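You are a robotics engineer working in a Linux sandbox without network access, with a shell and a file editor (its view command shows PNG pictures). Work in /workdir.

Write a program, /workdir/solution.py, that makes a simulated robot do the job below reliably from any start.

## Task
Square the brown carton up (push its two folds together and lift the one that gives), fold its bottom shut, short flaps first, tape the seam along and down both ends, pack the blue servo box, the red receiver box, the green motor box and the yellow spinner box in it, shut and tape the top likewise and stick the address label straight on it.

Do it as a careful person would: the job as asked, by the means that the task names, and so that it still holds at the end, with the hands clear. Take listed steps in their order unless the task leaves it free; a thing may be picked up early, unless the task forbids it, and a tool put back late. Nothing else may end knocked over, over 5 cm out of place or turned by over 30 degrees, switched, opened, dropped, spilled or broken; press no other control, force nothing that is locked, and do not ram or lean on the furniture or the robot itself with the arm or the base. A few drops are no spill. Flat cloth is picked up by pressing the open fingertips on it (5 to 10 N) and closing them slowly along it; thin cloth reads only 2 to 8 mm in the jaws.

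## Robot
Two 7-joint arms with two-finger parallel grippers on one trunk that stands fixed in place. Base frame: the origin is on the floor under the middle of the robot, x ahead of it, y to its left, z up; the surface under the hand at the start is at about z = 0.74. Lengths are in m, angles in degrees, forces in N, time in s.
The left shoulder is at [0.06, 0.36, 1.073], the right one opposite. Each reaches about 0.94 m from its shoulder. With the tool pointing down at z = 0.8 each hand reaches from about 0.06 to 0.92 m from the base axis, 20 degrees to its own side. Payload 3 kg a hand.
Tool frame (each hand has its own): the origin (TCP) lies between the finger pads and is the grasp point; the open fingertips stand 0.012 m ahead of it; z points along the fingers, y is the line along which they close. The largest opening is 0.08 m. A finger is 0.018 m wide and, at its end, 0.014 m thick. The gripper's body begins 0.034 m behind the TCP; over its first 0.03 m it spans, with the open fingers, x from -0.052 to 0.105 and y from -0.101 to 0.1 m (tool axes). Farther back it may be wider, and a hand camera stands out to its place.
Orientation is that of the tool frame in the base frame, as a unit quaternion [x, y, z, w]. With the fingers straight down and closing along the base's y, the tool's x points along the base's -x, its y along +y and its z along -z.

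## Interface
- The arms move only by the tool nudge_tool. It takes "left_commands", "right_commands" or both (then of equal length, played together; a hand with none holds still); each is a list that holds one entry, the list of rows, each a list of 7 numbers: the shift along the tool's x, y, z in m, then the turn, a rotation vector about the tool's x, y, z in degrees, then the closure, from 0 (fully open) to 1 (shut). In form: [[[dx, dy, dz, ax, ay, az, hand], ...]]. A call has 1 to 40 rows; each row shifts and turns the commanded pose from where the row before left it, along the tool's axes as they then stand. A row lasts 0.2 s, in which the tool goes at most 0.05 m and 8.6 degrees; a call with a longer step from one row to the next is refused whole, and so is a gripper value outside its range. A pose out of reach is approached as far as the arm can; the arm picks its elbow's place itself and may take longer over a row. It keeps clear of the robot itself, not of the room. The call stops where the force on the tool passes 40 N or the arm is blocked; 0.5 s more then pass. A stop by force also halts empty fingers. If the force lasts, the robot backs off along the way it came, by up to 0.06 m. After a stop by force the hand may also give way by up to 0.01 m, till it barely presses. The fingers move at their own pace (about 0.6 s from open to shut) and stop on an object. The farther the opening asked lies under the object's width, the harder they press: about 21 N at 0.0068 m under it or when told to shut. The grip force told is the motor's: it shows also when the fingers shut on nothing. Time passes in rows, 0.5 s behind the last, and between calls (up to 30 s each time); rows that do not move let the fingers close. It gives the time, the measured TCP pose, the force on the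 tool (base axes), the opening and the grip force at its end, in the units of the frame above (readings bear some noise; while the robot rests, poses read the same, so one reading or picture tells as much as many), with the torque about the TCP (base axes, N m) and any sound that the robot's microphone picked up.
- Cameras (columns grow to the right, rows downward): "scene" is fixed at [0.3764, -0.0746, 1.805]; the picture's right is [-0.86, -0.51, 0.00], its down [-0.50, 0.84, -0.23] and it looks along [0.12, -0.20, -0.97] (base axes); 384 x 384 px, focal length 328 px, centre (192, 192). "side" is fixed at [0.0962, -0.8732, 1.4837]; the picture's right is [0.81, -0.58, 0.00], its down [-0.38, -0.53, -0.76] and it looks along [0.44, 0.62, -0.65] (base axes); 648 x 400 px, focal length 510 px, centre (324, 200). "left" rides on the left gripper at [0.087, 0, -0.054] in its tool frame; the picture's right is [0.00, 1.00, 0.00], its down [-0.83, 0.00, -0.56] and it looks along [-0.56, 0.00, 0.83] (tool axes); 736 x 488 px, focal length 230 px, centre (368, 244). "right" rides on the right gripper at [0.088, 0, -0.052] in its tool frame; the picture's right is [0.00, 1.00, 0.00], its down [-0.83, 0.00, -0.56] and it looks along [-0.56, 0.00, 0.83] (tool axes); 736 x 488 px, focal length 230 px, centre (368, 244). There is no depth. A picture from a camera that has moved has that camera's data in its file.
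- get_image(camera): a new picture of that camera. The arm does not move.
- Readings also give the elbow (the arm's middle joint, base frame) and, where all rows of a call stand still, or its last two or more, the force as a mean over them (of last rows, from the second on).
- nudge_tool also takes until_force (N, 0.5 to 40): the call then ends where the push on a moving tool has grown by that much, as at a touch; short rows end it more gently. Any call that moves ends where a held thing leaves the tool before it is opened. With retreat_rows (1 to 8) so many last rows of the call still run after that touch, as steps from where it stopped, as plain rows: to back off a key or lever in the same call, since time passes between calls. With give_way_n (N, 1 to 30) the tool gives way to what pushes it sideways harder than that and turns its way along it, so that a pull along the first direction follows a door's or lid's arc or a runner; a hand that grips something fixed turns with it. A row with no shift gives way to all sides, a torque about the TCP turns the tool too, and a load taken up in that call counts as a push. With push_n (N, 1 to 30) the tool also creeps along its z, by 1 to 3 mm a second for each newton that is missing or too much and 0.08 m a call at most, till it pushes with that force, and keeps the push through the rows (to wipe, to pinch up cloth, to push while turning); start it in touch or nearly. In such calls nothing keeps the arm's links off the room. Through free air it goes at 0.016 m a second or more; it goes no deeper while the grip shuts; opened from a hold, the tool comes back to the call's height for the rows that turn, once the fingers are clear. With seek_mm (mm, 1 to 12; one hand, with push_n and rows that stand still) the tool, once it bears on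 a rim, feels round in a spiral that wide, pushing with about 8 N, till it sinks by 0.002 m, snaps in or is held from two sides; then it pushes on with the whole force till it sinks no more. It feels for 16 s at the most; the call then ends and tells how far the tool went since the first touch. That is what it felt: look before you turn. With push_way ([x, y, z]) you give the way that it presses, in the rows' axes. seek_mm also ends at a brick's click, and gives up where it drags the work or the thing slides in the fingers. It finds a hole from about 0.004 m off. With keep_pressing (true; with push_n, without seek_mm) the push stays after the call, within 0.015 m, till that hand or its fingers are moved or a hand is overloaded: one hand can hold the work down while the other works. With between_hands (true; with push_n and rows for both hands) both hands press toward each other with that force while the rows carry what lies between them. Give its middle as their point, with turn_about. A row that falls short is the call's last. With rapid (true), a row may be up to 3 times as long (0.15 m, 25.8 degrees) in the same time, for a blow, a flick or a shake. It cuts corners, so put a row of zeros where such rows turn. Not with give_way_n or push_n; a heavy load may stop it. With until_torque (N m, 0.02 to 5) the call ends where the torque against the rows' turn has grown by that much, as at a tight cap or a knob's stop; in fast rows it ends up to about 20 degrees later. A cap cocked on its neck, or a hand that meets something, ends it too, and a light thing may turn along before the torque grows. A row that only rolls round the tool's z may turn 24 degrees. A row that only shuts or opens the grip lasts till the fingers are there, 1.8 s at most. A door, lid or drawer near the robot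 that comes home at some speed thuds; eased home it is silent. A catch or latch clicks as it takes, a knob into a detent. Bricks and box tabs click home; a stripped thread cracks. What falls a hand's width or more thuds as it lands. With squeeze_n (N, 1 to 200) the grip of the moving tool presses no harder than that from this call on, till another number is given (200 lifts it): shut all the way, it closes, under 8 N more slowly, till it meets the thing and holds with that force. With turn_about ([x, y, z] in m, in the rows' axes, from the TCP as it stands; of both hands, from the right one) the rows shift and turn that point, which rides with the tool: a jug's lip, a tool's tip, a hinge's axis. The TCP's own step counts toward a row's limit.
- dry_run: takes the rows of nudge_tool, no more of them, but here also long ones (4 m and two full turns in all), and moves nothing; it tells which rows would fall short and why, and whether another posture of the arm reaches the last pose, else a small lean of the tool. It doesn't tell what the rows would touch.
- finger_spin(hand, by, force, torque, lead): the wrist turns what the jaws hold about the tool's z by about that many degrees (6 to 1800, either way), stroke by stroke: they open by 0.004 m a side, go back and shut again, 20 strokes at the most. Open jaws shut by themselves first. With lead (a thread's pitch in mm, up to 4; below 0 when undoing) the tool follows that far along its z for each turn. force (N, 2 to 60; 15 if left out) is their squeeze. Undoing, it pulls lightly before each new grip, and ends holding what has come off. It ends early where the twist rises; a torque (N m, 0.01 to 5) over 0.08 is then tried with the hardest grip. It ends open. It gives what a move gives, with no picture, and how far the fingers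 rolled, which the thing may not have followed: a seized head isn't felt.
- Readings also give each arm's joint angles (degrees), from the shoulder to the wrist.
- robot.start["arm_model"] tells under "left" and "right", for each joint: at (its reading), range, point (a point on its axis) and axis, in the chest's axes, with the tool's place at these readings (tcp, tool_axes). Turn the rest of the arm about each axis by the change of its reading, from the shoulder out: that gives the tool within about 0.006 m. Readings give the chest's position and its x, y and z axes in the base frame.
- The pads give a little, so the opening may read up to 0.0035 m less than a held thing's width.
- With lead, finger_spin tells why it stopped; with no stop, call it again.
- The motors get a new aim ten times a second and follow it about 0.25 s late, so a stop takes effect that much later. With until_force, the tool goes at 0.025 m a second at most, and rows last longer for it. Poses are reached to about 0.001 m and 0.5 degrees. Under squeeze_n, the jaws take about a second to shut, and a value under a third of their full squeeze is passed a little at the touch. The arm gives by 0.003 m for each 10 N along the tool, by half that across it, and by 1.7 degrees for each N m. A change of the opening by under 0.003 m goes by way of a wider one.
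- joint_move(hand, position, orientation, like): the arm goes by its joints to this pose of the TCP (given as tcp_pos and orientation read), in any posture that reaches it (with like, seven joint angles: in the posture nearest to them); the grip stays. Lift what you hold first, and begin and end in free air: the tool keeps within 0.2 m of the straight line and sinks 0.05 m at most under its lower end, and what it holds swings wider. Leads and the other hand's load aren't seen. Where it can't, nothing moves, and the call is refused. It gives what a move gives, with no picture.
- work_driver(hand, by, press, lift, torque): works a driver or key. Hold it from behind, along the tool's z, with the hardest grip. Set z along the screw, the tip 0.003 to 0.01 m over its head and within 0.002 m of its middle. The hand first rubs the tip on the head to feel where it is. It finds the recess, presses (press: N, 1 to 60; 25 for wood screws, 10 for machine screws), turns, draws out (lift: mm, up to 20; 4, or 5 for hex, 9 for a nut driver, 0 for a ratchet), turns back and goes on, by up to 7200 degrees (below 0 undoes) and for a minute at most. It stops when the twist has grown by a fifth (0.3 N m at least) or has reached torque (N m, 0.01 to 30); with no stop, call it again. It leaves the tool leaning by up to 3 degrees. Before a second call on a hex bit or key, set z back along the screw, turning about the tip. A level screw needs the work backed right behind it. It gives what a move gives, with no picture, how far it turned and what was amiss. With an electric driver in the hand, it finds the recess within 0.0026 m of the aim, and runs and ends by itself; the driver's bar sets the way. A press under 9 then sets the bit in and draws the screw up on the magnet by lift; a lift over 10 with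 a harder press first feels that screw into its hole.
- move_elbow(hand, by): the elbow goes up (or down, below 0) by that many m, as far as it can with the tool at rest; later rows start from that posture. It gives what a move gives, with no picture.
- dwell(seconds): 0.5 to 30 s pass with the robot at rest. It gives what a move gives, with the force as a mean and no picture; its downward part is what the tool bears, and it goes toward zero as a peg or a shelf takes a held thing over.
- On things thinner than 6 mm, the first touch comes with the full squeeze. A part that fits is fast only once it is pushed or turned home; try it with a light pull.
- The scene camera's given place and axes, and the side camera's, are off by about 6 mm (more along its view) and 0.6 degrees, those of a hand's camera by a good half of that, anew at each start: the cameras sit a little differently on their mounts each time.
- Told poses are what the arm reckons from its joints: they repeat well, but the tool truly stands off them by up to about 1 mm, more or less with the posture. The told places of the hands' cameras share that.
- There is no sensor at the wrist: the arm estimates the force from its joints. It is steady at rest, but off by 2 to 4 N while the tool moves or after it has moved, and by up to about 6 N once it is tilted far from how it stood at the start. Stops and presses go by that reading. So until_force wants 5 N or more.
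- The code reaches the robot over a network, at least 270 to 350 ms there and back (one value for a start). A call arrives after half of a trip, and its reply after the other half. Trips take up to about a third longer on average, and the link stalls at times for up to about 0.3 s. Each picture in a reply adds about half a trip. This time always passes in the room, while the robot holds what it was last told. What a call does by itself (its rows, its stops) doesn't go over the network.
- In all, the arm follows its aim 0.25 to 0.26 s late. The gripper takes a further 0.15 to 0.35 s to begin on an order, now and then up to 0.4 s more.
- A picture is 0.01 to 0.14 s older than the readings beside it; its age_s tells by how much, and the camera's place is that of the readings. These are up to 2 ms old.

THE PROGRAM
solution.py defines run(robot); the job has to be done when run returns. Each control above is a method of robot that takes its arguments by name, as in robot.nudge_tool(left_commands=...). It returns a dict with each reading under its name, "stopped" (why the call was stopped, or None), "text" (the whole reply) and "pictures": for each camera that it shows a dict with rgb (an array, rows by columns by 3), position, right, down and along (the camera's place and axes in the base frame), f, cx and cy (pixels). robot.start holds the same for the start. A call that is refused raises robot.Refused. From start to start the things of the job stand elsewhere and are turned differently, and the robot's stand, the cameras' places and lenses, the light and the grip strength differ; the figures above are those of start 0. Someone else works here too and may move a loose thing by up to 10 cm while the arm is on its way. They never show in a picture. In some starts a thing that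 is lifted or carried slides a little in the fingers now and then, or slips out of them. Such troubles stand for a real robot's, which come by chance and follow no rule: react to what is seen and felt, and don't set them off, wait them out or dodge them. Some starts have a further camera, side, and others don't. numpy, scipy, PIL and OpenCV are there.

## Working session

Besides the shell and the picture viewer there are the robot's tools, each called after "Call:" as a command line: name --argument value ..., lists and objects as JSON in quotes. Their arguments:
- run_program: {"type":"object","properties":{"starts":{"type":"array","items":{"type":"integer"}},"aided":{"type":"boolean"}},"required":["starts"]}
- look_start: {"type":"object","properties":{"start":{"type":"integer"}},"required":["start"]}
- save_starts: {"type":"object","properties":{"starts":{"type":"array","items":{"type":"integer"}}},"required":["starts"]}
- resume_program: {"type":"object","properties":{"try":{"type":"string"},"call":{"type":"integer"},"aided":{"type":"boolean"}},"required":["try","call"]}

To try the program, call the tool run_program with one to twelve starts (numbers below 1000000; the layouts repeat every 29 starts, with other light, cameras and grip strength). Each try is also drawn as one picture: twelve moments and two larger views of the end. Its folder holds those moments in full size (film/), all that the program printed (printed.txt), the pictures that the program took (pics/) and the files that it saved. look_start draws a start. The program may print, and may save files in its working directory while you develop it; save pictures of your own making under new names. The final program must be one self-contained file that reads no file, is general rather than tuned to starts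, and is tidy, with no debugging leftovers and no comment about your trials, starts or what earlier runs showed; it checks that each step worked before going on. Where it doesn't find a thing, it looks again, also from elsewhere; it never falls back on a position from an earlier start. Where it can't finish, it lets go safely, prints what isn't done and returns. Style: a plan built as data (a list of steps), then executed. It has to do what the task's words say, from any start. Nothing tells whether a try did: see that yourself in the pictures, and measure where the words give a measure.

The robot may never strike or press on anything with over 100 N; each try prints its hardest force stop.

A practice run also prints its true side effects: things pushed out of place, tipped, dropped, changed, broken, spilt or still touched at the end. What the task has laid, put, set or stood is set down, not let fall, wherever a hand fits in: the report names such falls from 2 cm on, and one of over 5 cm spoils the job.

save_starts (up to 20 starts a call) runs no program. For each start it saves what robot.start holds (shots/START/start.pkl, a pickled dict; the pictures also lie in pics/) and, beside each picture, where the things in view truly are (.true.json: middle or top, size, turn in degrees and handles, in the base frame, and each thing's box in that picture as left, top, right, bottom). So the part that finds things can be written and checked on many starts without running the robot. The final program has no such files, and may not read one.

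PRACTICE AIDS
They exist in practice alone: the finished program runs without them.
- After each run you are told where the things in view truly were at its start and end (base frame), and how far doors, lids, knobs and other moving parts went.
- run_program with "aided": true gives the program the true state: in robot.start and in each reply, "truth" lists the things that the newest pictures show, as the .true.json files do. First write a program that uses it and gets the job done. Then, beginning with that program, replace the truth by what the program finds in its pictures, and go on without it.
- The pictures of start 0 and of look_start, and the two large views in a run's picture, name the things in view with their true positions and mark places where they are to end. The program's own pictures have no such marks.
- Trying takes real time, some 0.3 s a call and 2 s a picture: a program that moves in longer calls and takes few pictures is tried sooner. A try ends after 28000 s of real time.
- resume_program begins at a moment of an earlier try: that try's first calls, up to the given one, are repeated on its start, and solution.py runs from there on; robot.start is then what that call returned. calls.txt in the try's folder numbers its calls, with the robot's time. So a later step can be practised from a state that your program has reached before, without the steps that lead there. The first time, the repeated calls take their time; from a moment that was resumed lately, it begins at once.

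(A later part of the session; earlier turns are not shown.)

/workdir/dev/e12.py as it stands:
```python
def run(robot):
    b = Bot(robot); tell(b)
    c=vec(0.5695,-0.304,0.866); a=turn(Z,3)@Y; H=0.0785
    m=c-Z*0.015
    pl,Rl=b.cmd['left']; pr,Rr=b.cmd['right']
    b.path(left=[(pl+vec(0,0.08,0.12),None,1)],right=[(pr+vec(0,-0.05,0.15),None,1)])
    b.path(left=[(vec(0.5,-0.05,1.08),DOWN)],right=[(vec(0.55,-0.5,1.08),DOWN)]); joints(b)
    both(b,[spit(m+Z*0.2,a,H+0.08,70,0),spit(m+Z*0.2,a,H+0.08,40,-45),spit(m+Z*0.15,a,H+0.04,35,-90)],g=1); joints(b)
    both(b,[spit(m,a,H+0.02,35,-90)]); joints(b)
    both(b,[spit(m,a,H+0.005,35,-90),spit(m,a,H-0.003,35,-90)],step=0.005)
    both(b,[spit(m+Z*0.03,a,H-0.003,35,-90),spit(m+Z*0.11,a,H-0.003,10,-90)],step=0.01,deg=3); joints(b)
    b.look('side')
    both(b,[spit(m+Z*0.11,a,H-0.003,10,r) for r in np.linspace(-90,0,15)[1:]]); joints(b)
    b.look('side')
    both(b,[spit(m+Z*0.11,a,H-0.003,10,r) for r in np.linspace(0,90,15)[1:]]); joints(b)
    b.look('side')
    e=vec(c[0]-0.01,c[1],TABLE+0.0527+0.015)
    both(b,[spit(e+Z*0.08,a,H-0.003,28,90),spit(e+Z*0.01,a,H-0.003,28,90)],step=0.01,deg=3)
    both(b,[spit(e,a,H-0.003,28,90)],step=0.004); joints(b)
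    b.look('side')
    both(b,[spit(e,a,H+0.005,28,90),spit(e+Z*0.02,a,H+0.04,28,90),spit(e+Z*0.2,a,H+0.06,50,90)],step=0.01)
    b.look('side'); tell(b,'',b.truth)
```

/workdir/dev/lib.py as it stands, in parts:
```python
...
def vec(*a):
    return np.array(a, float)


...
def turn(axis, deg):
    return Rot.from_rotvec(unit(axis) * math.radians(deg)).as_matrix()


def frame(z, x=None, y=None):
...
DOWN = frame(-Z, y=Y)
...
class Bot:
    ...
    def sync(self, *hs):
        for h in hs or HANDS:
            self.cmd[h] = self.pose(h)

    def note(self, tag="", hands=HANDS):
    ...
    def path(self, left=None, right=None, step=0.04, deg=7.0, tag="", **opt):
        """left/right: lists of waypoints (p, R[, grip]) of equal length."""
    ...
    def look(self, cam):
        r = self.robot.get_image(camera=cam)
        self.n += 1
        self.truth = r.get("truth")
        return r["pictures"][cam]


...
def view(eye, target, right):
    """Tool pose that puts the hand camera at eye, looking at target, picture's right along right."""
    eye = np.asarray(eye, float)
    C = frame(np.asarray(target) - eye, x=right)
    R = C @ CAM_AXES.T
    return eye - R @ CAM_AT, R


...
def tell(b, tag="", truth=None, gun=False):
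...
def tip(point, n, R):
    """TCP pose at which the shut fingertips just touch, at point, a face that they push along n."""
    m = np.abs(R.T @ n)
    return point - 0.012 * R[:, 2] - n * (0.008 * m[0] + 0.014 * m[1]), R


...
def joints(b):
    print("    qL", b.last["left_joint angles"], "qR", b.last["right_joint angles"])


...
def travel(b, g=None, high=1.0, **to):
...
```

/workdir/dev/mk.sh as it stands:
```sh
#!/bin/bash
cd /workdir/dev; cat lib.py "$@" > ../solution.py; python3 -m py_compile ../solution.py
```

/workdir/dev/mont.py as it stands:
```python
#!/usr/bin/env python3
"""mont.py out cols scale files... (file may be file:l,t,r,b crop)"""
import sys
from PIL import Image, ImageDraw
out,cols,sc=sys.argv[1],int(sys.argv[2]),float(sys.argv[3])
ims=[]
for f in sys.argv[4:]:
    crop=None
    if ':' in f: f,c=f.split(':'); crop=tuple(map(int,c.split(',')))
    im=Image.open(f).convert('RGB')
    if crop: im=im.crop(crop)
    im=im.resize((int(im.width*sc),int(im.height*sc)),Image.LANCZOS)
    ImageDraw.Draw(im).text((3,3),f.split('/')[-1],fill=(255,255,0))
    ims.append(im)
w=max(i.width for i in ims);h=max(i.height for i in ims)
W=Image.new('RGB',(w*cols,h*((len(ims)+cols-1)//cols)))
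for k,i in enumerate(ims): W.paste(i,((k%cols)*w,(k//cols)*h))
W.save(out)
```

```bash
cd /workdir/dev; cat > e23.py <<'EOF'

def run(robot):
    b = Bot(robot)
    be=45; z=vec(math.cos(math.radians(be)),0,-math.sin(math.radians(be)))
    R=frame(z,x=Y)
    P=vec(0.686+0.014,-0.144,0.815)-0.012*z
    assert travel(b,0,high=1.08,left=(vec(0.45,0.2,1.1),DOWN),right=(vec(0.55,-0.5,1.1),DOWN))
    assert travel(b,0,left=view(vec(0.70,0.2,0.89),vec(0.70,-0.144,0.83),X))
    assert travel(b,0.6,high=1.08,right=(P+vec(-0.04,0.03,0.15),R)); joints(b)
    assert b.path(right=[(P+vec(-0.03,0,0.02),R),(P+vec(-0.025,0,0),R)],step=0.02); joints(b); b.look('right')
    assert b.path(right=[(P,R)],step=0.005); b.look('right')
    assert b.path(right=[(P,R,1),(P,R,1)]); b.look('right'); b.look('side')
    assert b.path(right=[(P+vec(-0.003,0,0.02),R)],step=0.004); b.look('right')
    assert b.path(right=[(P+vec(-0.01,0,0.1),R)],step=0.008); b.look('left'); b.look('right'); b.look('side')
    print([t for t in b.truth if 'label' in t['name']])
EOF
./mk.sh e23.py
```

```text
(no output)
```

Call:
resume_program --try "027_start10" --call 99 --aided true

```text
start 10: the program crashed; ended at 351 s after 1 calls; force stops 0; side effects: none; picture: runs/042_start10/film.png
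truly, at the start (base frame, m): brown carton middle [0.538, -0.269, 0.742], turned -90.0 degrees; blue servo box middle [0.733, -0.023, 0.754], turned -156.0 degrees; brown carton inside top [0.494, -0.269, 0.818], turned -90.0 degrees; red receiver box middle [0.469, -0.076, 0.752], turned -161.0 degrees; green motor box middle [0.393, -0.022, 0.76], turned -1.0 degrees; yellow spinner box middle [0.595, -0.012, 0.758], turned 171.0 degrees; address label middle [0.743, -0.144, 0.815], turned -90.0 degrees; brown carton back bottom flap middle [0.449, -0.419, 0.751], turned to 0.0 degrees (shut 90.0, open 0.0); brown carton back wall middle [0.538, -0.419, 0.751], turned to 178.0 degrees (shut 90.0, open 0.0); brown carton back top flap middle [0.627, -0.419, 0.751], turned to 0.0 degrees (shut 90.0, open 0.0); grey sock middle [0.705, 0.126, 0.771], its own corners (two of the hem, then the upper outer ends) [[0.659, 0.146, 0.743], [0.695, 0.106, 0.754], [0.713, 0.134, 0.741], [0.73, 0.181, 0.742]], the middle of its top edge [0.713, 0.139, 0.83], 22% lying open; red tape gun middle [0.582, -0.66, 0.769], turned 10.0 degrees; grey sock middle [0.561, 0.13, 0.769], its own corners (two of the hem, then the upper outer ends) [[0.535, 0.095, 0.745], [0.59, 0.147, 0.749], [0.548, 0.166, 0.75], [0.593, 0.171, 0.75]], the middle of its top edge [0.559, 0.091, 0.775], 21% lying open; brown carton front bottom flap middle [0.449, -0.269, 0.742], turned to 0.0 degrees (shut 90.0, open 0.0); brown carton left bottom flap middle [0.453, -0.239, 0.748], turned to 0.0 degrees (shut 90.0, open 0.0); brown carton left wall middle [0.538, -0.239, 0.748], turned to 2.0 degrees (shut 90.0, open 0.0)
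truly, at the end (base frame, m): brown carton middle [0.569, -0.227, 0.866], turned -177.0 degrees; blue servo box middle [0.733, -0.023, 0.754], turned -156.0 degrees; brown carton inside top [0.573, -0.304, 0.911], turned -177.0 degrees; red receiver box middle [0.469, -0.076, 0.752], turned -161.0 degrees; green motor box middle [0.393, -0.022, 0.76], turned -1.0 degrees; yellow spinner box middle [0.595, -0.012, 0.758], turned 171.0 degrees; address label middle [0.743, -0.144, 0.815], turned -90.0 degrees; brown carton right bottom flap middle [0.501, -0.309, 0.911], turned to 92.8 degrees (shut 90.0, open 0.0); brown carton left bottom flap middle [0.638, -0.299, 0.911], turned to 93.5 degrees (shut 90.0, open 0.0); brown carton right wall middle [0.463, -0.309, 0.866], turned to 87.5 degrees (shut 90.0, open 0.0); brown carton front bottom flap middle [0.571, -0.265, 0.917], turned to 90.4 degrees (shut 90.0, open 0.0); brown carton back bottom flap middle [0.568, -0.342, 0.917], turned to 90.2 degrees (shut 90.0, open 0.0); brown carton left wall middle [0.676, -0.299, 0.866], turned to 87.5 degrees (shut 90.0, open 0.0); brown carton back wall middle [0.57, -0.381, 0.866], turned to 92.5 degrees (shut 90.0, open 0.0); brown carton right top flap middle [0.463, -0.309, 0.782], turned to -0.0 degrees (shut 90.0, open 0.0); brown carton left top flap middle [0.676, -0.299, 0.782], turned to -0.0 degrees (shut 90.0, open 0.0)
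truly, parts that move: brown carton back bottom flap turns from 90 (shut) to 0 (open) degrees: 0 at the start, 0 to 90.2 on the way, 90.2 at the end; brown carton back wall turns from 90 (shut) to 0 (open) degrees: 178 at the start, 92.5 to 178 on the way, 92.5 at the end; brown carton back top flap turns from 90 (shut) to 0 (open) degrees: 0 at the start, 0 to 0 on the way, 0 at the end; brown carton front bottom flap turns from 90 (shut) to 0 (open) degrees: 0 at the start, 0 to 90.4 on the way, 90.4 at the end; brown carton left bottom flap turns from 90 (shut) to 0 (open) degrees: 0 at the start, 0 to 93.5 on the way, 93.5 at the end; brown carton left wall turns from 90 (shut) to 0 (open) degrees: 2 at the start, 2 to 87.5 on the way, 87.5 at the end; brown carton right bottom flap turns from 90 (shut) to 0 (open) degrees: 92.8 at the start, 92.8 to 92.8 on the way, 92.8 at the end; brown carton right wall turns from 90 (shut) to 0 (open) degrees: 87.5 at the start, 87.5 to 87.5 on the way, 87.5 at the end
[1] t351 |L 425,-294,1056 e-25,-494,-44 F-2,0,-1 w79.4 |R 692,-324,1079 e142,176,-21 F1,1,-0 w80.0
   SHORT ['left hand out of reach, approached as far as the arm can: row 3 (row 3: the arm would meet the other arm; short by 0.023 m and 0.0 degrees)']
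Traceback (most recent call last):
  File "solution.py", line 346, in run
    assert travel(b,0,high=1.08,left=(vec(0.45,0.2,1.1),DOWN),right=(vec(0.55,-0.5,1.1),DOWN))
           ~~~~~~^^^^^^^^^^^^^^^^^^^^^^^^^^^^^^^^^^^^^^^^^^^^^^^^^^^^^^^^^^^^^^^^^^^^^^^^^^^^^
AssertionError
```

```bash
cd /workdir/dev; python3 - <<'EOF'
s=open('e23.py').read()
s=s.replace("    assert travel(b,0,high=1.08,left=(vec(0.45,0.2,1.1),DOWN),right=(vec(0.55,-0.5,1.1),DOWN))\n",
"""    pl,Rl=b.cmd['left']; pr,Rr=b.cmd['right']
    b.path(left=[(pl+vec(0,0.08,0.12),None,1)],right=[(pr+vec(0,-0.05,0.15),None,1)])
    assert b.path(left=[(vec(0.5,-0.05,1.08),DOWN)],right=[(vec(0.55,-0.5,1.08),DOWN)])
""")
open('e23.py','w').write(s)
EOF
./mk.sh e23.py
```

```text
(no output)
```

Call:
resume_program --try "027_start10" --call 99 --aided true

```text
start 10: the program ran to its end; ended at 383 s after 17 calls; force stops 0; side effects: parcel label is still touched; picture: runs/043_start10/film.png
truly, at the start (base frame, m): brown carton middle [0.538, -0.269, 0.742], turned -90.0 degrees; blue servo box middle [0.733, -0.023, 0.754], turned -156.0 degrees; brown carton inside top [0.494, -0.269, 0.818], turned -90.0 degrees; red receiver box middle [0.469, -0.076, 0.752], turned -161.0 degrees; green motor box middle [0.393, -0.022, 0.76], turned -1.0 degrees; yellow spinner box middle [0.595, -0.012, 0.758], turned 171.0 degrees; address label middle [0.743, -0.144, 0.815], turned -90.0 degrees; brown carton back bottom flap middle [0.449, -0.419, 0.751], turned to 0.0 degrees (shut 90.0, open 0.0); brown carton back wall middle [0.538, -0.419, 0.751], turned to 178.0 degrees (shut 90.0, open 0.0); brown carton back top flap middle [0.627, -0.419, 0.751], turned to 0.0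 degrees (shut 90.0, open 0.0); grey sock middle [0.705, 0.126, 0.771], its own corners (two of the hem, then the upper outer ends) [[0.659, 0.146, 0.743], [0.695, 0.106, 0.754], [0.713, 0.134, 0.741], [0.73, 0.181, 0.742]], the middle of its top edge [0.713, 0.139, 0.83], 22% lying open; red tape gun middle [0.582, -0.66, 0.769], turned 10.0 degrees; grey sock middle [0.561, 0.13, 0.769], its own corners (two of the hem, then the upper outer ends) [[0.535, 0.095, 0.745], [0.59, 0.147, 0.749], [0.548, 0.166, 0.75], [0.593, 0.171, 0.75]], the middle of its top edge [0.559, 0.091, 0.775], 21% lying open; brown carton front bottom flap middle [0.449, -0.269, 0.742], turned to 0.0 degrees (shut 90.0, open 0.0); brown carton left bottom flap middle [0.453, -0.239, 0.748], turned to 0.0 degrees (shut 90.0, open 0.0); brown carton left wall middle [0.538, -0.239, 0.748], turned to 2.0 degrees (shut 90.0, open 0.0)
truly, at the end (base frame, m): brown carton middle [0.569, -0.227, 0.866], turned -177.0 degrees; blue servo box middle [0.733, -0.023, 0.754], turned -156.0 degrees; brown carton inside top [0.573, -0.304, 0.911], turned -177.0 degrees; red receiver box middle [0.469, -0.076, 0.752], turned -161.0 degrees; green motor box middle [0.393, -0.022, 0.76], turned -1.0 degrees; yellow spinner box middle [0.595, -0.012, 0.758], turned 171.0 degrees; address label middle [0.716, -0.144, 0.878], turned -90.0 degrees; grey sock middle [0.705, 0.126, 0.771], its own corners (two of the hem, then the upper outer ends) [[0.659, 0.146, 0.743], [0.695, 0.106, 0.754], [0.713, 0.134, 0.741], [0.73, 0.181, 0.742]], the middle of its top edge [0.713, 0.139, 0.83], 22% lying open; brown carton left bottom flap middle [0.638, -0.299, 0.911], turned to 93.5 degrees (shut 90.0, open 0.0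); brown carton front bottom flap middle [0.571, -0.265, 0.917], turned to 90.4 degrees (shut 90.0, open 0.0); brown carton left wall middle [0.676, -0.299, 0.866], turned to 87.5 degrees (shut 90.0, open 0.0); label feeder middle [0.769, -0.144, 0.777], turned -90.0 degrees; grey sock middle [0.561, 0.13, 0.769], its own corners (two of the hem, then the upper outer ends) [[0.535, 0.095, 0.745], [0.59, 0.147, 0.749], [0.548, 0.166, 0.75], [0.593, 0.171, 0.75]], the middle of its top edge [0.559, 0.091, 0.775], 21% lying open; brown carton front top flap middle [0.569, -0.228, 0.778], turned to 1.7 degrees (shut 90.0, open 0.0); brown carton left top flap middle [0.676, -0.299, 0.782], turned to -0.0 degrees (shut 90.0, open 0.0); brown carton back bottom flap middle [0.568, -0.342, 0.917], turned to 90.2 degrees (shut 90.0, open 0.0)
truly, parts that move: brown carton back bottom flap turns from 90 (shut) to 0 (open) degrees: 0 at the start, 0 to 90.2 on the way, 90.2 at the end; brown carton back wall turns from 90 (shut) to 0 (open) degrees: 178 at the start, 92.5 to 178 on the way, 92.5 at the end; brown carton back top flap turns from 90 (shut) to 0 (open) degrees: 0 at the start, 0 to 1 on the way, 1 at the end; brown carton front bottom flap turns from 90 (shut) to 0 (open) degrees: 0 at the start, 0 to 90.4 on the way, 90.4 at the end; brown carton left bottom flap turns from 90 (shut) to 0 (open) degrees: 0 at the start, 0 to 93.5 on the way, 93.5 at the end; brown carton left wall turns from 90 (shut) to 0 (open) degrees: 2 at the start, 2 to 87.5 on the way, 87.5 at the end; brown carton right bottom flap turns from 90 (shut) to 0 (open) degrees: 92.8 at the start, 92.8 to 92.8 on the way, 92.8 at the end; brown carton right wall turns from 90 (shut) to 0 (open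) degrees: 87.5 at the start, 87.5 to 87.5 on the way, 87.5 at the end
[1] t352 |L 424,-214,1072 e-1,0,-0 F-2,1,-1 w0.0 |R 692,-373,1106 e0,0,-0 F0,2,-0 w0.0
[2] t356 |L 499,-49,1080 e-1,1,-0 F-0,-0,1 w0.0 |R 551,-500,1079 e1,-0,-1 F2,1,-0 w0.0
[3] t362 |L 698,101,916 e-2,0,1 F-5,-2,0 w80.0
[4] t367 |R 651,-114,975 e-1,0,1 F-1,1,1 w31.9
    qL [0.5, 33.9, 15.9, 101.4, 52.7, 47.4, -114.5] qR [-99.5, -28.7, 126.6, 131.1, 23.5, -7.6, 104.4]
[5] t370 |R 664,-143,825 e-2,1,2 F-0,-0,3 w31.9
    qL [0.5, 33.9, 15.9, 101.4, 52.7, 47.4, -114.5] qR [-130.5, -43.3, 156.4, 125.5, 21.7, -25.5, 104.6]
[7] t372 |R 690,-143,824 e-2,1,1 F-1,-0,0 w31.9
[9] t375 |R 690,-143,833 e-2,1,9 F-3,-1,15 w3.8
[12] t378 |R 686,-142,844 e-2,2,1 F1,-0,0 w0.2
[14] t382 |R 680,-144,924 e-2,0,1 F0,-1,-1 w0.2
[{'name': 'address label', 'centre': [0.716, -0.144, 0.878], 'size': [0.076, 0.114, 0.0], 'yaw': -90.0, 'tilt': 55, 'foot_top_z': [0.833, 0.924]}, {'name': 'label feeder', 'centre': [0.769, -0.144, 0.777], 'size': [0.12, 0.118, 0.075], 'yaw': -90.0, 'tilt': 0, 'foot_top_z': [0.74, 0.815]}]
```

```bash
cd /workdir; r=runs/043_start10/pics; ls $r/*.png | tr '\n' ' '; python3 dev/mont.py /tmp/m.png 3 0.75 $r/*.png
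```

```text
runs/043_start10/pics/139_side.png runs/043_start10/pics/146_right.png runs/043_start10/pics/148_right.png runs/043_start10/pics/150_right.png runs/043_start10/pics/151_side.png runs/043_start10/pics/153_right.png runs/043_start10/pics/155_left.png runs/043_start10/pics/156_right.png runs/043_start10/pics/157_side.png 
```

View /tmp/m.png

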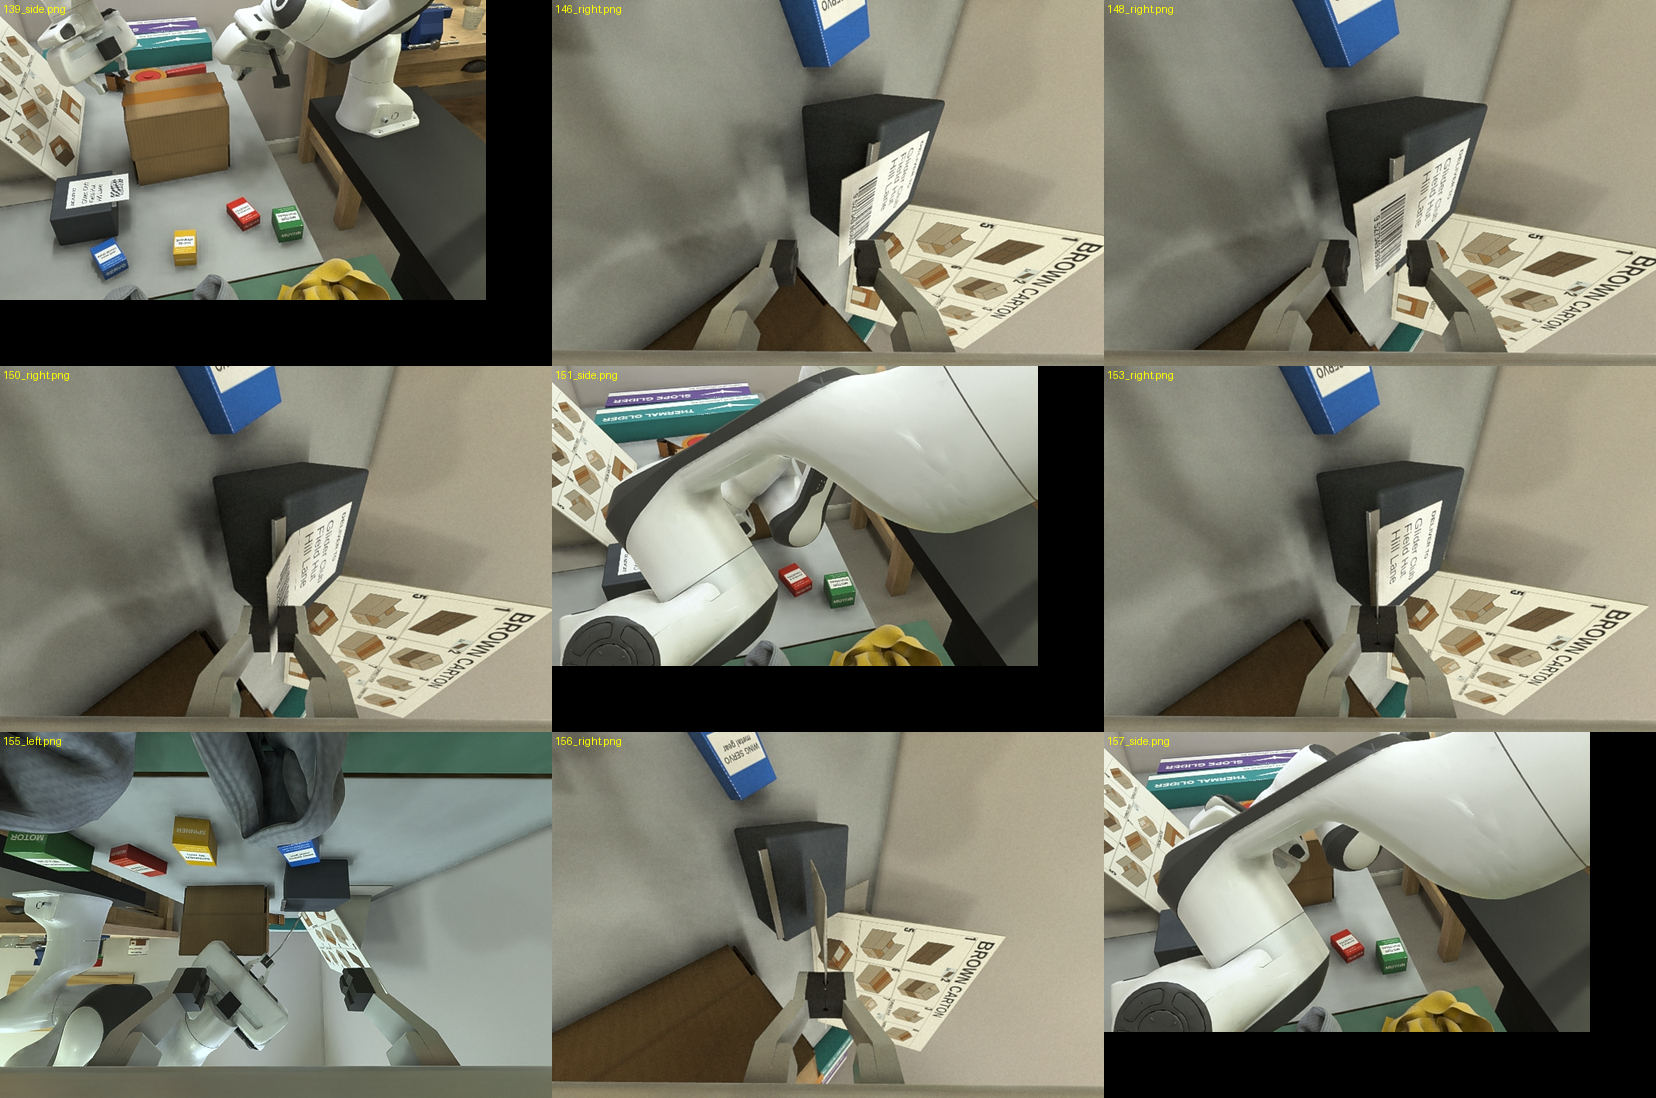

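```bash
cd /workdir/dev; cat > e24.py <<'EOF'

def run(robot):
    b = Bot(robot)
    c=vec(0.5695,-0.304,0.9187); t=-turn(Z,3)@X; a=np.cross(t,Z)
    def lab(T=None): print('    ',[(x['centre'],x['yaw'],x['tilt'],x['foot_top_z']) for x in (T or b.last['truth']) if x['name']=='address label'])
    be=math.radians(35); R=frame(t*math.cos(be)-Z*math.sin(be),x=-a)
    end=c-a*0.03+t*0.045
    at=lambda deg,r=0.1136:(end+r*(-t*math.cos(math.radians(deg))+Z*math.sin(math.radians(deg))),R)
    assert b.path(left=[(vec(0.55,0.15,1.1),None)],right=[(b.cmd['right'][0]+Z*0.15,None)])
    p=at(47)[0]+Z*0.04
    like=[0,40,0,90,0,110,-90]
    b.last=robot.joint_move(hand='right',position=list(p),orientation=list(Rot.from_matrix(R).as_quat()),like=like); b.sync('right'); b.note(); joints(b); lab()
    assert travel(b,0,high=1.05,left=view(c+vec(0,0.3,0.08),c+Z*0.02,X)); b.look('left'); lab(b.truth)
    assert b.path(right=[at(47)],step=0.005); lab()
    assert b.path(right=[at(d) for d in (42,36,30)],step=0.005); b.look('left'); lab(b.truth)
    assert b.path(right=[at(d) for d in (24,18,12,10)],step=0.005); b.look('left'); b.look('right'); lab(b.truth)
    b.path(right=[(None,None,0.85)]*3); b.look('left'); b.look('right'); lab(b.truth)
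    p=b.cmd['right'][0]
    b.path(right=[(p-t*0.03,R)],step=0.003); b.look('left'); b.look('right'); lab(b.truth)
    b.path(right=[(p-t*0.05+Z*0.05,R)],step=0.006); b.look('left'); b.look('side'); lab(b.truth)
EOF
./mk.sh e24.py
```

```text
(no output)
```

Call:
resume_program --try "043_start10" --call 116 --aided true

```text
start 10: the program ran to its end; ended at 415 s after 19 calls; force stops 0; side effects: parcel label is still touched; parcel back bottom is still touched; picture: runs/044_start10/film.png
truly, at the start (base frame, m): brown carton middle [0.538, -0.269, 0.742], turned -90.0 degrees; blue servo box middle [0.733, -0.023, 0.754], turned -156.0 degrees; brown carton inside top [0.494, -0.269, 0.818], turned -90.0 degrees; red receiver box middle [0.469, -0.076, 0.752], turned -161.0 degrees; green motor box middle [0.393, -0.022, 0.76], turned -1.0 degrees; yellow spinner box middle [0.595, -0.012, 0.758], turned 171.0 degrees; address label middle [0.743, -0.144, 0.815], turned -90.0 degrees; brown carton back bottom flap middle [0.449, -0.419, 0.751], turned to 0.0 degrees (shut 90.0, open 0.0); brown carton back wall middle [0.538, -0.419, 0.751], turned to 178.0 degrees (shut 90.0, open 0.0); brown carton back top flap middle [0.627, -0.419, 0.751], turned to 0.0 degrees (shut 90.0, open 0.0); grey sock middle [0.705, 0.126, 0.771], its own corners (two of the hem, then the upper outer ends) [[0.659, 0.146, 0.743], [0.695, 0.106, 0.754], [0.713, 0.134, 0.741], [0.73, 0.181, 0.742]], the middle of its top edge [0.713, 0.139, 0.83], 22% lying open; red tape gun middle [0.582, -0.66, 0.769], turned 10.0 degrees; grey sock middle [0.561, 0.13, 0.769], its own corners (two of the hem, then the upper outer ends) [[0.535, 0.095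, 0.745], [0.59, 0.147, 0.749], [0.548, 0.166, 0.75], [0.593, 0.171, 0.75]], the middle of its top edge [0.559, 0.091, 0.775], 21% lying open; brown carton front bottom flap middle [0.449, -0.269, 0.742], turned to 0.0 degrees (shut 90.0, open 0.0); brown carton left bottom flap middle [0.453, -0.239, 0.748], turned to 0.0 degrees (shut 90.0, open 0.0); brown carton left wall middle [0.538, -0.239, 0.748], turned to 2.0 degrees (shut 90.0, open 0.0)
truly, at the end (base frame, m): brown carton middle [0.586, -0.226, 0.877], turned -177.0 degrees; blue servo box middle [0.733, -0.023, 0.754], turned -156.0 degrees; brown carton inside top [0.595, -0.302, 0.921], turned -177.0 degrees; red receiver box middle [0.469, -0.076, 0.752], turned -161.0 degrees; green motor box middle [0.393, -0.022, 0.76], turned -1.0 degrees; yellow spinner box middle [0.595, -0.012, 0.758], turned 171.0 degrees; address label middle [0.605, -0.331, 0.932], turned 93.0 degrees; brown carton left bottom flap middle [0.66, -0.298, 0.913], turned to 93.5 degrees (shut 90.0, open 0.0); brown carton back bottom flap middle [0.591, -0.341, 0.927], turned to 90.2 degrees (shut 90.0, open 0.0); brown carton left wall middle [0.693, -0.297, 0.865], turned to 87.5 degrees (shut 90.0, open 0.0); brown carton front bottom flap middle [0.594, -0.264, 0.927], turned to 90.3 degrees (shut 90.0, open 0.0); brown carton back wall middle [0.587, -0.379, 0.877], turned to 92.5 degrees (shut 90.0, open 0.0); brown carton right bottom flap middle [0.523, -0.307, 0.929], turned to 92.8 degrees (shut 90.0, open 0.0); brown carton left top flap middle [0.683, -0.298, 0.781], turned to -0.0 degrees (shut 90.0, open 0.0); brown carton back top flap middle [0.577, -0.379, 0.789], turned to 0.3 degrees (shut 90.0, open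 0.0); brown carton right wall middle [0.481, -0.308, 0.889], turned to 87.5 degrees (shut 90.0, open 0.0)
truly, parts that move: brown carton back bottom flap turns from 90 (shut) to 0 (open) degrees: 0 at the start, 0 to 90.2 on the way, 90.2 at the end; brown carton back wall turns from 90 (shut) to 0 (open) degrees: 178 at the start, 92.5 to 178 on the way, 92.5 at the end; brown carton back top flap turns from 90 (shut) to 0 (open) degrees: 0 at the start, 0 to 1.1 on the way, 0.3 at the end; brown carton front bottom flap turns from 90 (shut) to 0 (open) degrees: 0 at the start, 0 to 90.4 on the way, 90.3 at the end; brown carton left bottom flap turns from 90 (shut) to 0 (open) degrees: 0 at the start, 0 to 93.5 on the way, 93.5 at the end; brown carton left wall turns from 90 (shut) to 0 (open) degrees: 2 at the start, 2 to 87.5 on the way, 87.5 at the end; brown carton right bottom flap turns from 90 (shut) to 0 (open) degrees: 92.8 at the start, 92.8 to 92.8 on the way, 92.8 at the end; brown carton right wall turns from 90 (shut) to 0 (open) degrees: 87.5 at the start, 87.5 to 87.5 on the way, 87.5 at the end
[1] t386 |L 550,150,1099 e0,0,-1 F-4,-2,-3 w80.0 |R 680,-143,1075 e-0,-0,0 F0,-0,2 w0.2
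[1] t393 |L 550,150,1099 e0,-0,-1 F-4,-2,-2 w80.0 |R 604,-332,1042 e0,0,0 F1,0,0 w0.2
    qL [-5.0, -7.0, 15.5, 128.7, 55.7, 62.2, -108.8] qR [0.9, 41.6, 3.0, 63.9, -1.0, 129.6, -88.8]
     [([0.561, -0.333, 1.001], 92.0, 47, [0.961, 1.041])]
[2] t396 |L 570,-104,1020 e1,-0,-1 F-5,-1,-0 w80.0
     [([0.561, -0.333, 1.001], 92.0, 47, [0.961, 1.041])]
[4] t399 |R 604,-332,1002 e0,0,-0 F0,1,0 w0.2
     [([0.561, -0.333, 0.961], 93.0, 48, [0.921, 1.001])]
[5] t402 |R 625,-331,975 e0,-0,-0 F0,2,1 w0.2
     [([0.573, -0.333, 0.946], 93.0, 29, [0.919, 0.974])]
[7] t405 |R 637,-330,941 e-1,0,2 F-1,1,8 w0.4
     [([0.582, -0.332, 0.929], 93.0, 1, [0.919, 0.94])]
[10] t408 |R 637,-330,942 e-1,0,3 F0,0,4 w11.8
     [([0.584, -0.332, 0.928], 93.0, 0, [0.919, 0.936])]
[13] t412 |R 657,-330,943 e-11,-1,4 F-1,0,13 w10.6
   SHORT ['right hand out of reach, approached as far as the arm can: row 8 (row 8: the arm is stretched; short by 0.004 m and 0.0 degrees)']
     [([0.605, -0.332, 0.932], 93.0, 6, [0.925, 0.94])]
[16] t414 |R 657,-329,943 e-31,-1,-45 F-0,0,9 w10.8
   SHORT ['right hand out of reach, approached as far as the arm can: row 1 (row 1: the arm is stretched; short by 0.004 m and 0.0 degrees)']
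     [([0.605, -0.331, 0.933], 93.0, 6, [0.925, 0.94])]
```

```bash
cd /workdir; r=runs/044_start10/pics; ls $r/*.png | tr '\n' ' ' | sed 's|runs/044_start10/pics/||g'; python3 dev/mont.py /tmp/m.png 3 1.3 $(for f in $(ls $r/*_left.png | tail -5); do echo $f:200,60,620,300; done) $(for f in $(ls $r/*_right.png | tail -3); do echo $f:160,140,580,420; done) $(ls $r/*_side.png | tail -1):60,0,480,280
```

```text
158_side.png 163_left.png 166_left.png 168_left.png 169_right.png 171_left.png 172_right.png 174_left.png 175_right.png 178_left.png 179_side.png 
```

View /tmp/m.png

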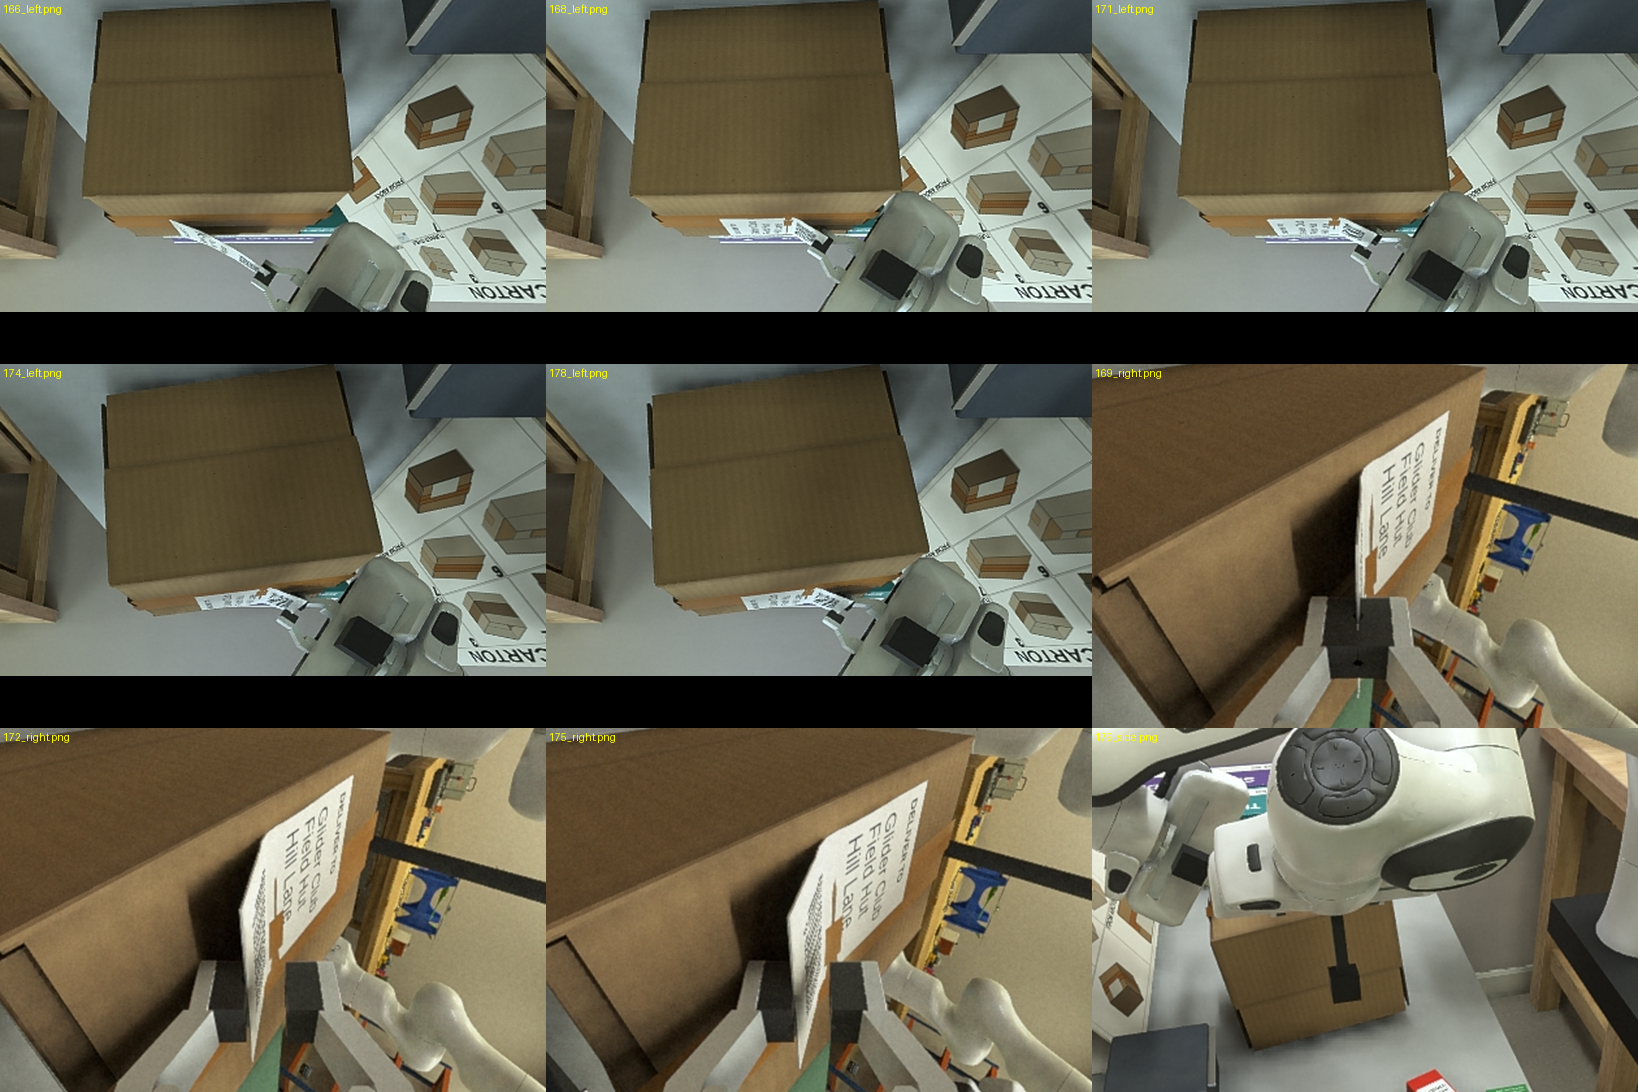

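```bash
cd /workdir/dev; sed -n 117,128p ../runs/044_start10/calls.txt | tr '\n' ';'; cat > e25.py <<'EOF'

def run(robot):
    b = Bot(robot); b.grip['right']=1
    c=vec(0.5695,-0.304,0.9187); t=-turn(Z,3)@X; a=np.cross(t,Z)
    def lab(T=None): print('    ',[(x['centre'],x['yaw'],x['tilt'],x['foot_top_z']) for x in (T or b.last['truth']) if x['name']=='address label']); tell(b)
    Rh=turn(Z,-50)@turn(Y,-30)@DOWN
    end=c-a*0.03+t*0.045
    on=lambda s,up,R=Rh: tip(end-t*s+Z*up,-Z,R)
    p,R=b.cmd['right']; p=p+Z*0.005
    b.path(right=[(p,R)])
    assert travel(b,1,high=1.03,left=on(0.015,0.03))
    assert b.path(left=[on(0.015,0.004),on(0.015,-0.003)],step=0.005); lab()
    b.path(right=[(None,None,0.85)]*3); b.look('right'); lab(b.truth)
    R=turn(a,-10)@R if (turn(a,-10)@R)[2,2]<R[2,2] else turn(a,10)@R
    for k in (1,2,3,4):
        assert b.path(right=[(p-t*0.007*k+Z*0.002*k,R)],step=0.002,deg=3); lab()
    b.look('right')
    assert b.path(right=[(p-t*0.035+Z*0.06,R)],step=0.008); b.look('right'); lab(b.truth)
    assert b.path(right=[(vec(0.55,-0.55,1.1),None)])
    b.look('side')
    assert b.path(left=[on(0.015,0.02),on(0.05,0.03),on(0.05,-0.003),on(0.05,0.02),on(0.08,0.04),on(0.08,-0.003),on(0.08,0.01)],step=0.006); lab()
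    assert b.path(left=[on(0.1,0.03),on(0.1,-0.003),on(0.1,0.05)],step=0.006); lab()
    assert travel(b,1,left=(vec(0.45,0.0,1.1),DOWN))
    assert travel(b,0,right=view(c+vec(0,-0.05,0.22),c,Y)); b.look('right'); lab(b.truth)
EOF
./mk.sh e25.py
```

```text
117 386.1 s nudge_tool;118 393.0 s joint_move;119 396.0 s nudge_tool;120 396.4 s get_image;121 399.0 s nudge_tool;122 401.5 s nudge_tool;123 401.8 s get_image;124 404.8 s nudge_tool;125 405.2 s get_image;126 405.7 s get_image;127 408.0 s nudge_tool;128 408.3 s get_image;
```

Call:
resume_program --try "044_start10" --call 124 --aided true

```text
start 10: the program crashed; ended at 411 s after 2 calls; force stops 0; side effects: parcel label is still touched; picture: runs/045_start10/film.png
truly, at the start (base frame, m): brown carton middle [0.538, -0.269, 0.742], turned -90.0 degrees; blue servo box middle [0.733, -0.023, 0.754], turned -156.0 degrees; brown carton inside top [0.494, -0.269, 0.818], turned -90.0 degrees; red receiver box middle [0.469, -0.076, 0.752], turned -161.0 degrees; green motor box middle [0.393, -0.022, 0.76], turned -1.0 degrees; yellow spinner box middle [0.595, -0.012, 0.758], turned 171.0 degrees; address label middle [0.743, -0.144, 0.815], turned -90.0 degrees; brown carton back bottom flap middle [0.449, -0.419, 0.751], turned to 0.0 degrees (shut 90.0, open 0.0); brown carton back wall middle [0.538, -0.419, 0.751], turned to 178.0 degrees (shut 90.0, open 0.0); brown carton back top flap middle [0.627, -0.419, 0.751], turned to 0.0 degrees (shut 90.0, open 0.0); grey sock middle [0.705, 0.126, 0.771], its own corners (two of the hem, then the upper outer ends) [[0.659, 0.146, 0.743], [0.695, 0.106, 0.754], [0.713, 0.134, 0.741], [0.73, 0.181, 0.742]], the middle of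 its top edge [0.713, 0.139, 0.83], 22% lying open; red tape gun middle [0.582, -0.66, 0.769], turned 10.0 degrees; grey sock middle [0.561, 0.13, 0.769], its own corners (two of the hem, then the upper outer ends) [[0.535, 0.095, 0.745], [0.59, 0.147, 0.749], [0.548, 0.166, 0.75], [0.593, 0.171, 0.75]], the middle of its top edge [0.559, 0.091, 0.775], 21% lying open; brown carton front bottom flap middle [0.449, -0.269, 0.742], turned to 0.0 degrees (shut 90.0, open 0.0); brown carton left bottom flap middle [0.453, -0.239, 0.748], turned to 0.0 degrees (shut 90.0, open 0.0); brown carton left wall middle [0.538, -0.239, 0.748], turned to 2.0 degrees (shut 90.0, open 0.0)
truly, at the end (base frame, m): brown carton middle [0.571, -0.227, 0.867], turned -177.0 degrees; blue servo box middle [0.733, -0.023, 0.754], turned -156.0 degrees; brown carton inside top [0.575, -0.303, 0.911], turned -177.0 degrees; red receiver box middle [0.469, -0.076, 0.752], turned -161.0 degrees; green motor box middle [0.393, -0.022, 0.76], turned -1.0 degrees; yellow spinner box middle [0.595, -0.012, 0.758], turned 171.0 degrees; address label middle [0.582, -0.332, 0.93], turned 93.0 degrees; brown carton left bottom flap middle [0.64, -0.298, 0.911], turned to 93.4 degrees (shut 90.0, open 0.0); brown carton back bottom flap middle [0.57, -0.342, 0.917], turned to 90.1 degrees (shut 90.0, open 0.0); brown carton left wall middle [0.678, -0.298, 0.867], turned to 87.4 degrees (shut 90.0, open 0.0); brown carton front bottom flap middle [0.573, -0.265, 0.917], turned to 90.4 degrees (shut 90.0, open 0.0); brown carton back wall middle [0.572, -0.38, 0.866], turned to 92.5 degrees (shut 90.0, open 0.0); brown carton left top flap middle [0.678, -0.298, 0.782], turned to -0.0 degrees (shut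 90.0, open 0.0); brown carton right wall middle [0.465, -0.309, 0.867], turned to 87.5 degrees (shut 90.0, open 0.0); brown carton back top flap middle [0.572, -0.38, 0.778], turned to 0.7 degrees (shut 90.0, open 0.0); brown carton front top flap middle [0.571, -0.227, 0.778], turned to 1.4 degrees (shut 90.0, open 0.0)
truly, parts that move: brown carton back bottom flap turns from 90 (shut) to 0 (open) degrees: 0 at the start, 0 to 90.2 on the way, 90.1 at the end; brown carton back wall turns from 90 (shut) to 0 (open) degrees: 178 at the start, 92.5 to 178 on the way, 92.5 at the end; brown carton back top flap turns from 90 (shut) to 0 (open) degrees: 0 at the start, 0 to 1.1 on the way, 0.7 at the end; brown carton front bottom flap turns from 90 (shut) to 0 (open) degrees: 0 at the start, 0 to 90.4 on the way, 90.4 at the end; brown carton left bottom flap turns from 90 (shut) to 0 (open) degrees: 0 at the start, 0 to 93.5 on the way, 93.4 at the end; brown carton left wall turns from 90 (shut) to 0 (open) degrees: 2 at the start, 2 to 87.5 on the way, 87.4 at the end; brown carton front top flap turns from 90 (shut) to 0 (open) degrees: 1.7 at the start, 1.4 to 1.7 on the way, 1.4 at the end; brown carton left top flap turns from 90 (shut) to 0 (open) degrees: -0 at the start, -0 to -0 on the way, -0 at the end
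[1] t406 |R 637,-330,943 e-1,0,-3 F-0,2,-2 w0.2
[2] t410 |L 541,-313,1030 e4,18,67 F-4,-1,-1 w0.0
   SHORT ['left hand out of reach, approached as far as the arm can: row 9 (row 9: the arm would meet the other arm; short by 0.019 m and 4.0 degrees)']
Traceback (most recent call last):
  File "solution.py", line 350, in run
    assert travel(b,1,high=1.03,left=on(0.015,0.03))
           ~~~~~~^^^^^^^^^^^^^^^^^^^^^^^^^^^^^^^^^^^
AssertionError
```

```bash
cd /workdir/dev; python3 - <<'EOF'
s=open('e25.py').read()
s=s.replace("Rh=turn(Z,-50)@turn(Y,-30)@DOWN","Rh=turn(Z,-60)@turn(Y,-48)@DOWN")
s=s.replace("tip(end-t*s+Z*up,-Z,R)","tip(end+a*0.02-t*s+Z*up,-Z,R)")
s=s.replace("    assert travel(b,1,high=1.03,left=on(0.015,0.03))\n","    assert travel(b,1,high=1.0,left=(on(0.015,0.05)[0]+a*0.1,Rh)); assert b.path(left=[on(0.015,0.03)],step=0.02)\n")
open('e25.py','w').write(s)
EOF
./mk.sh e25.py
```

```text
(no output)
```

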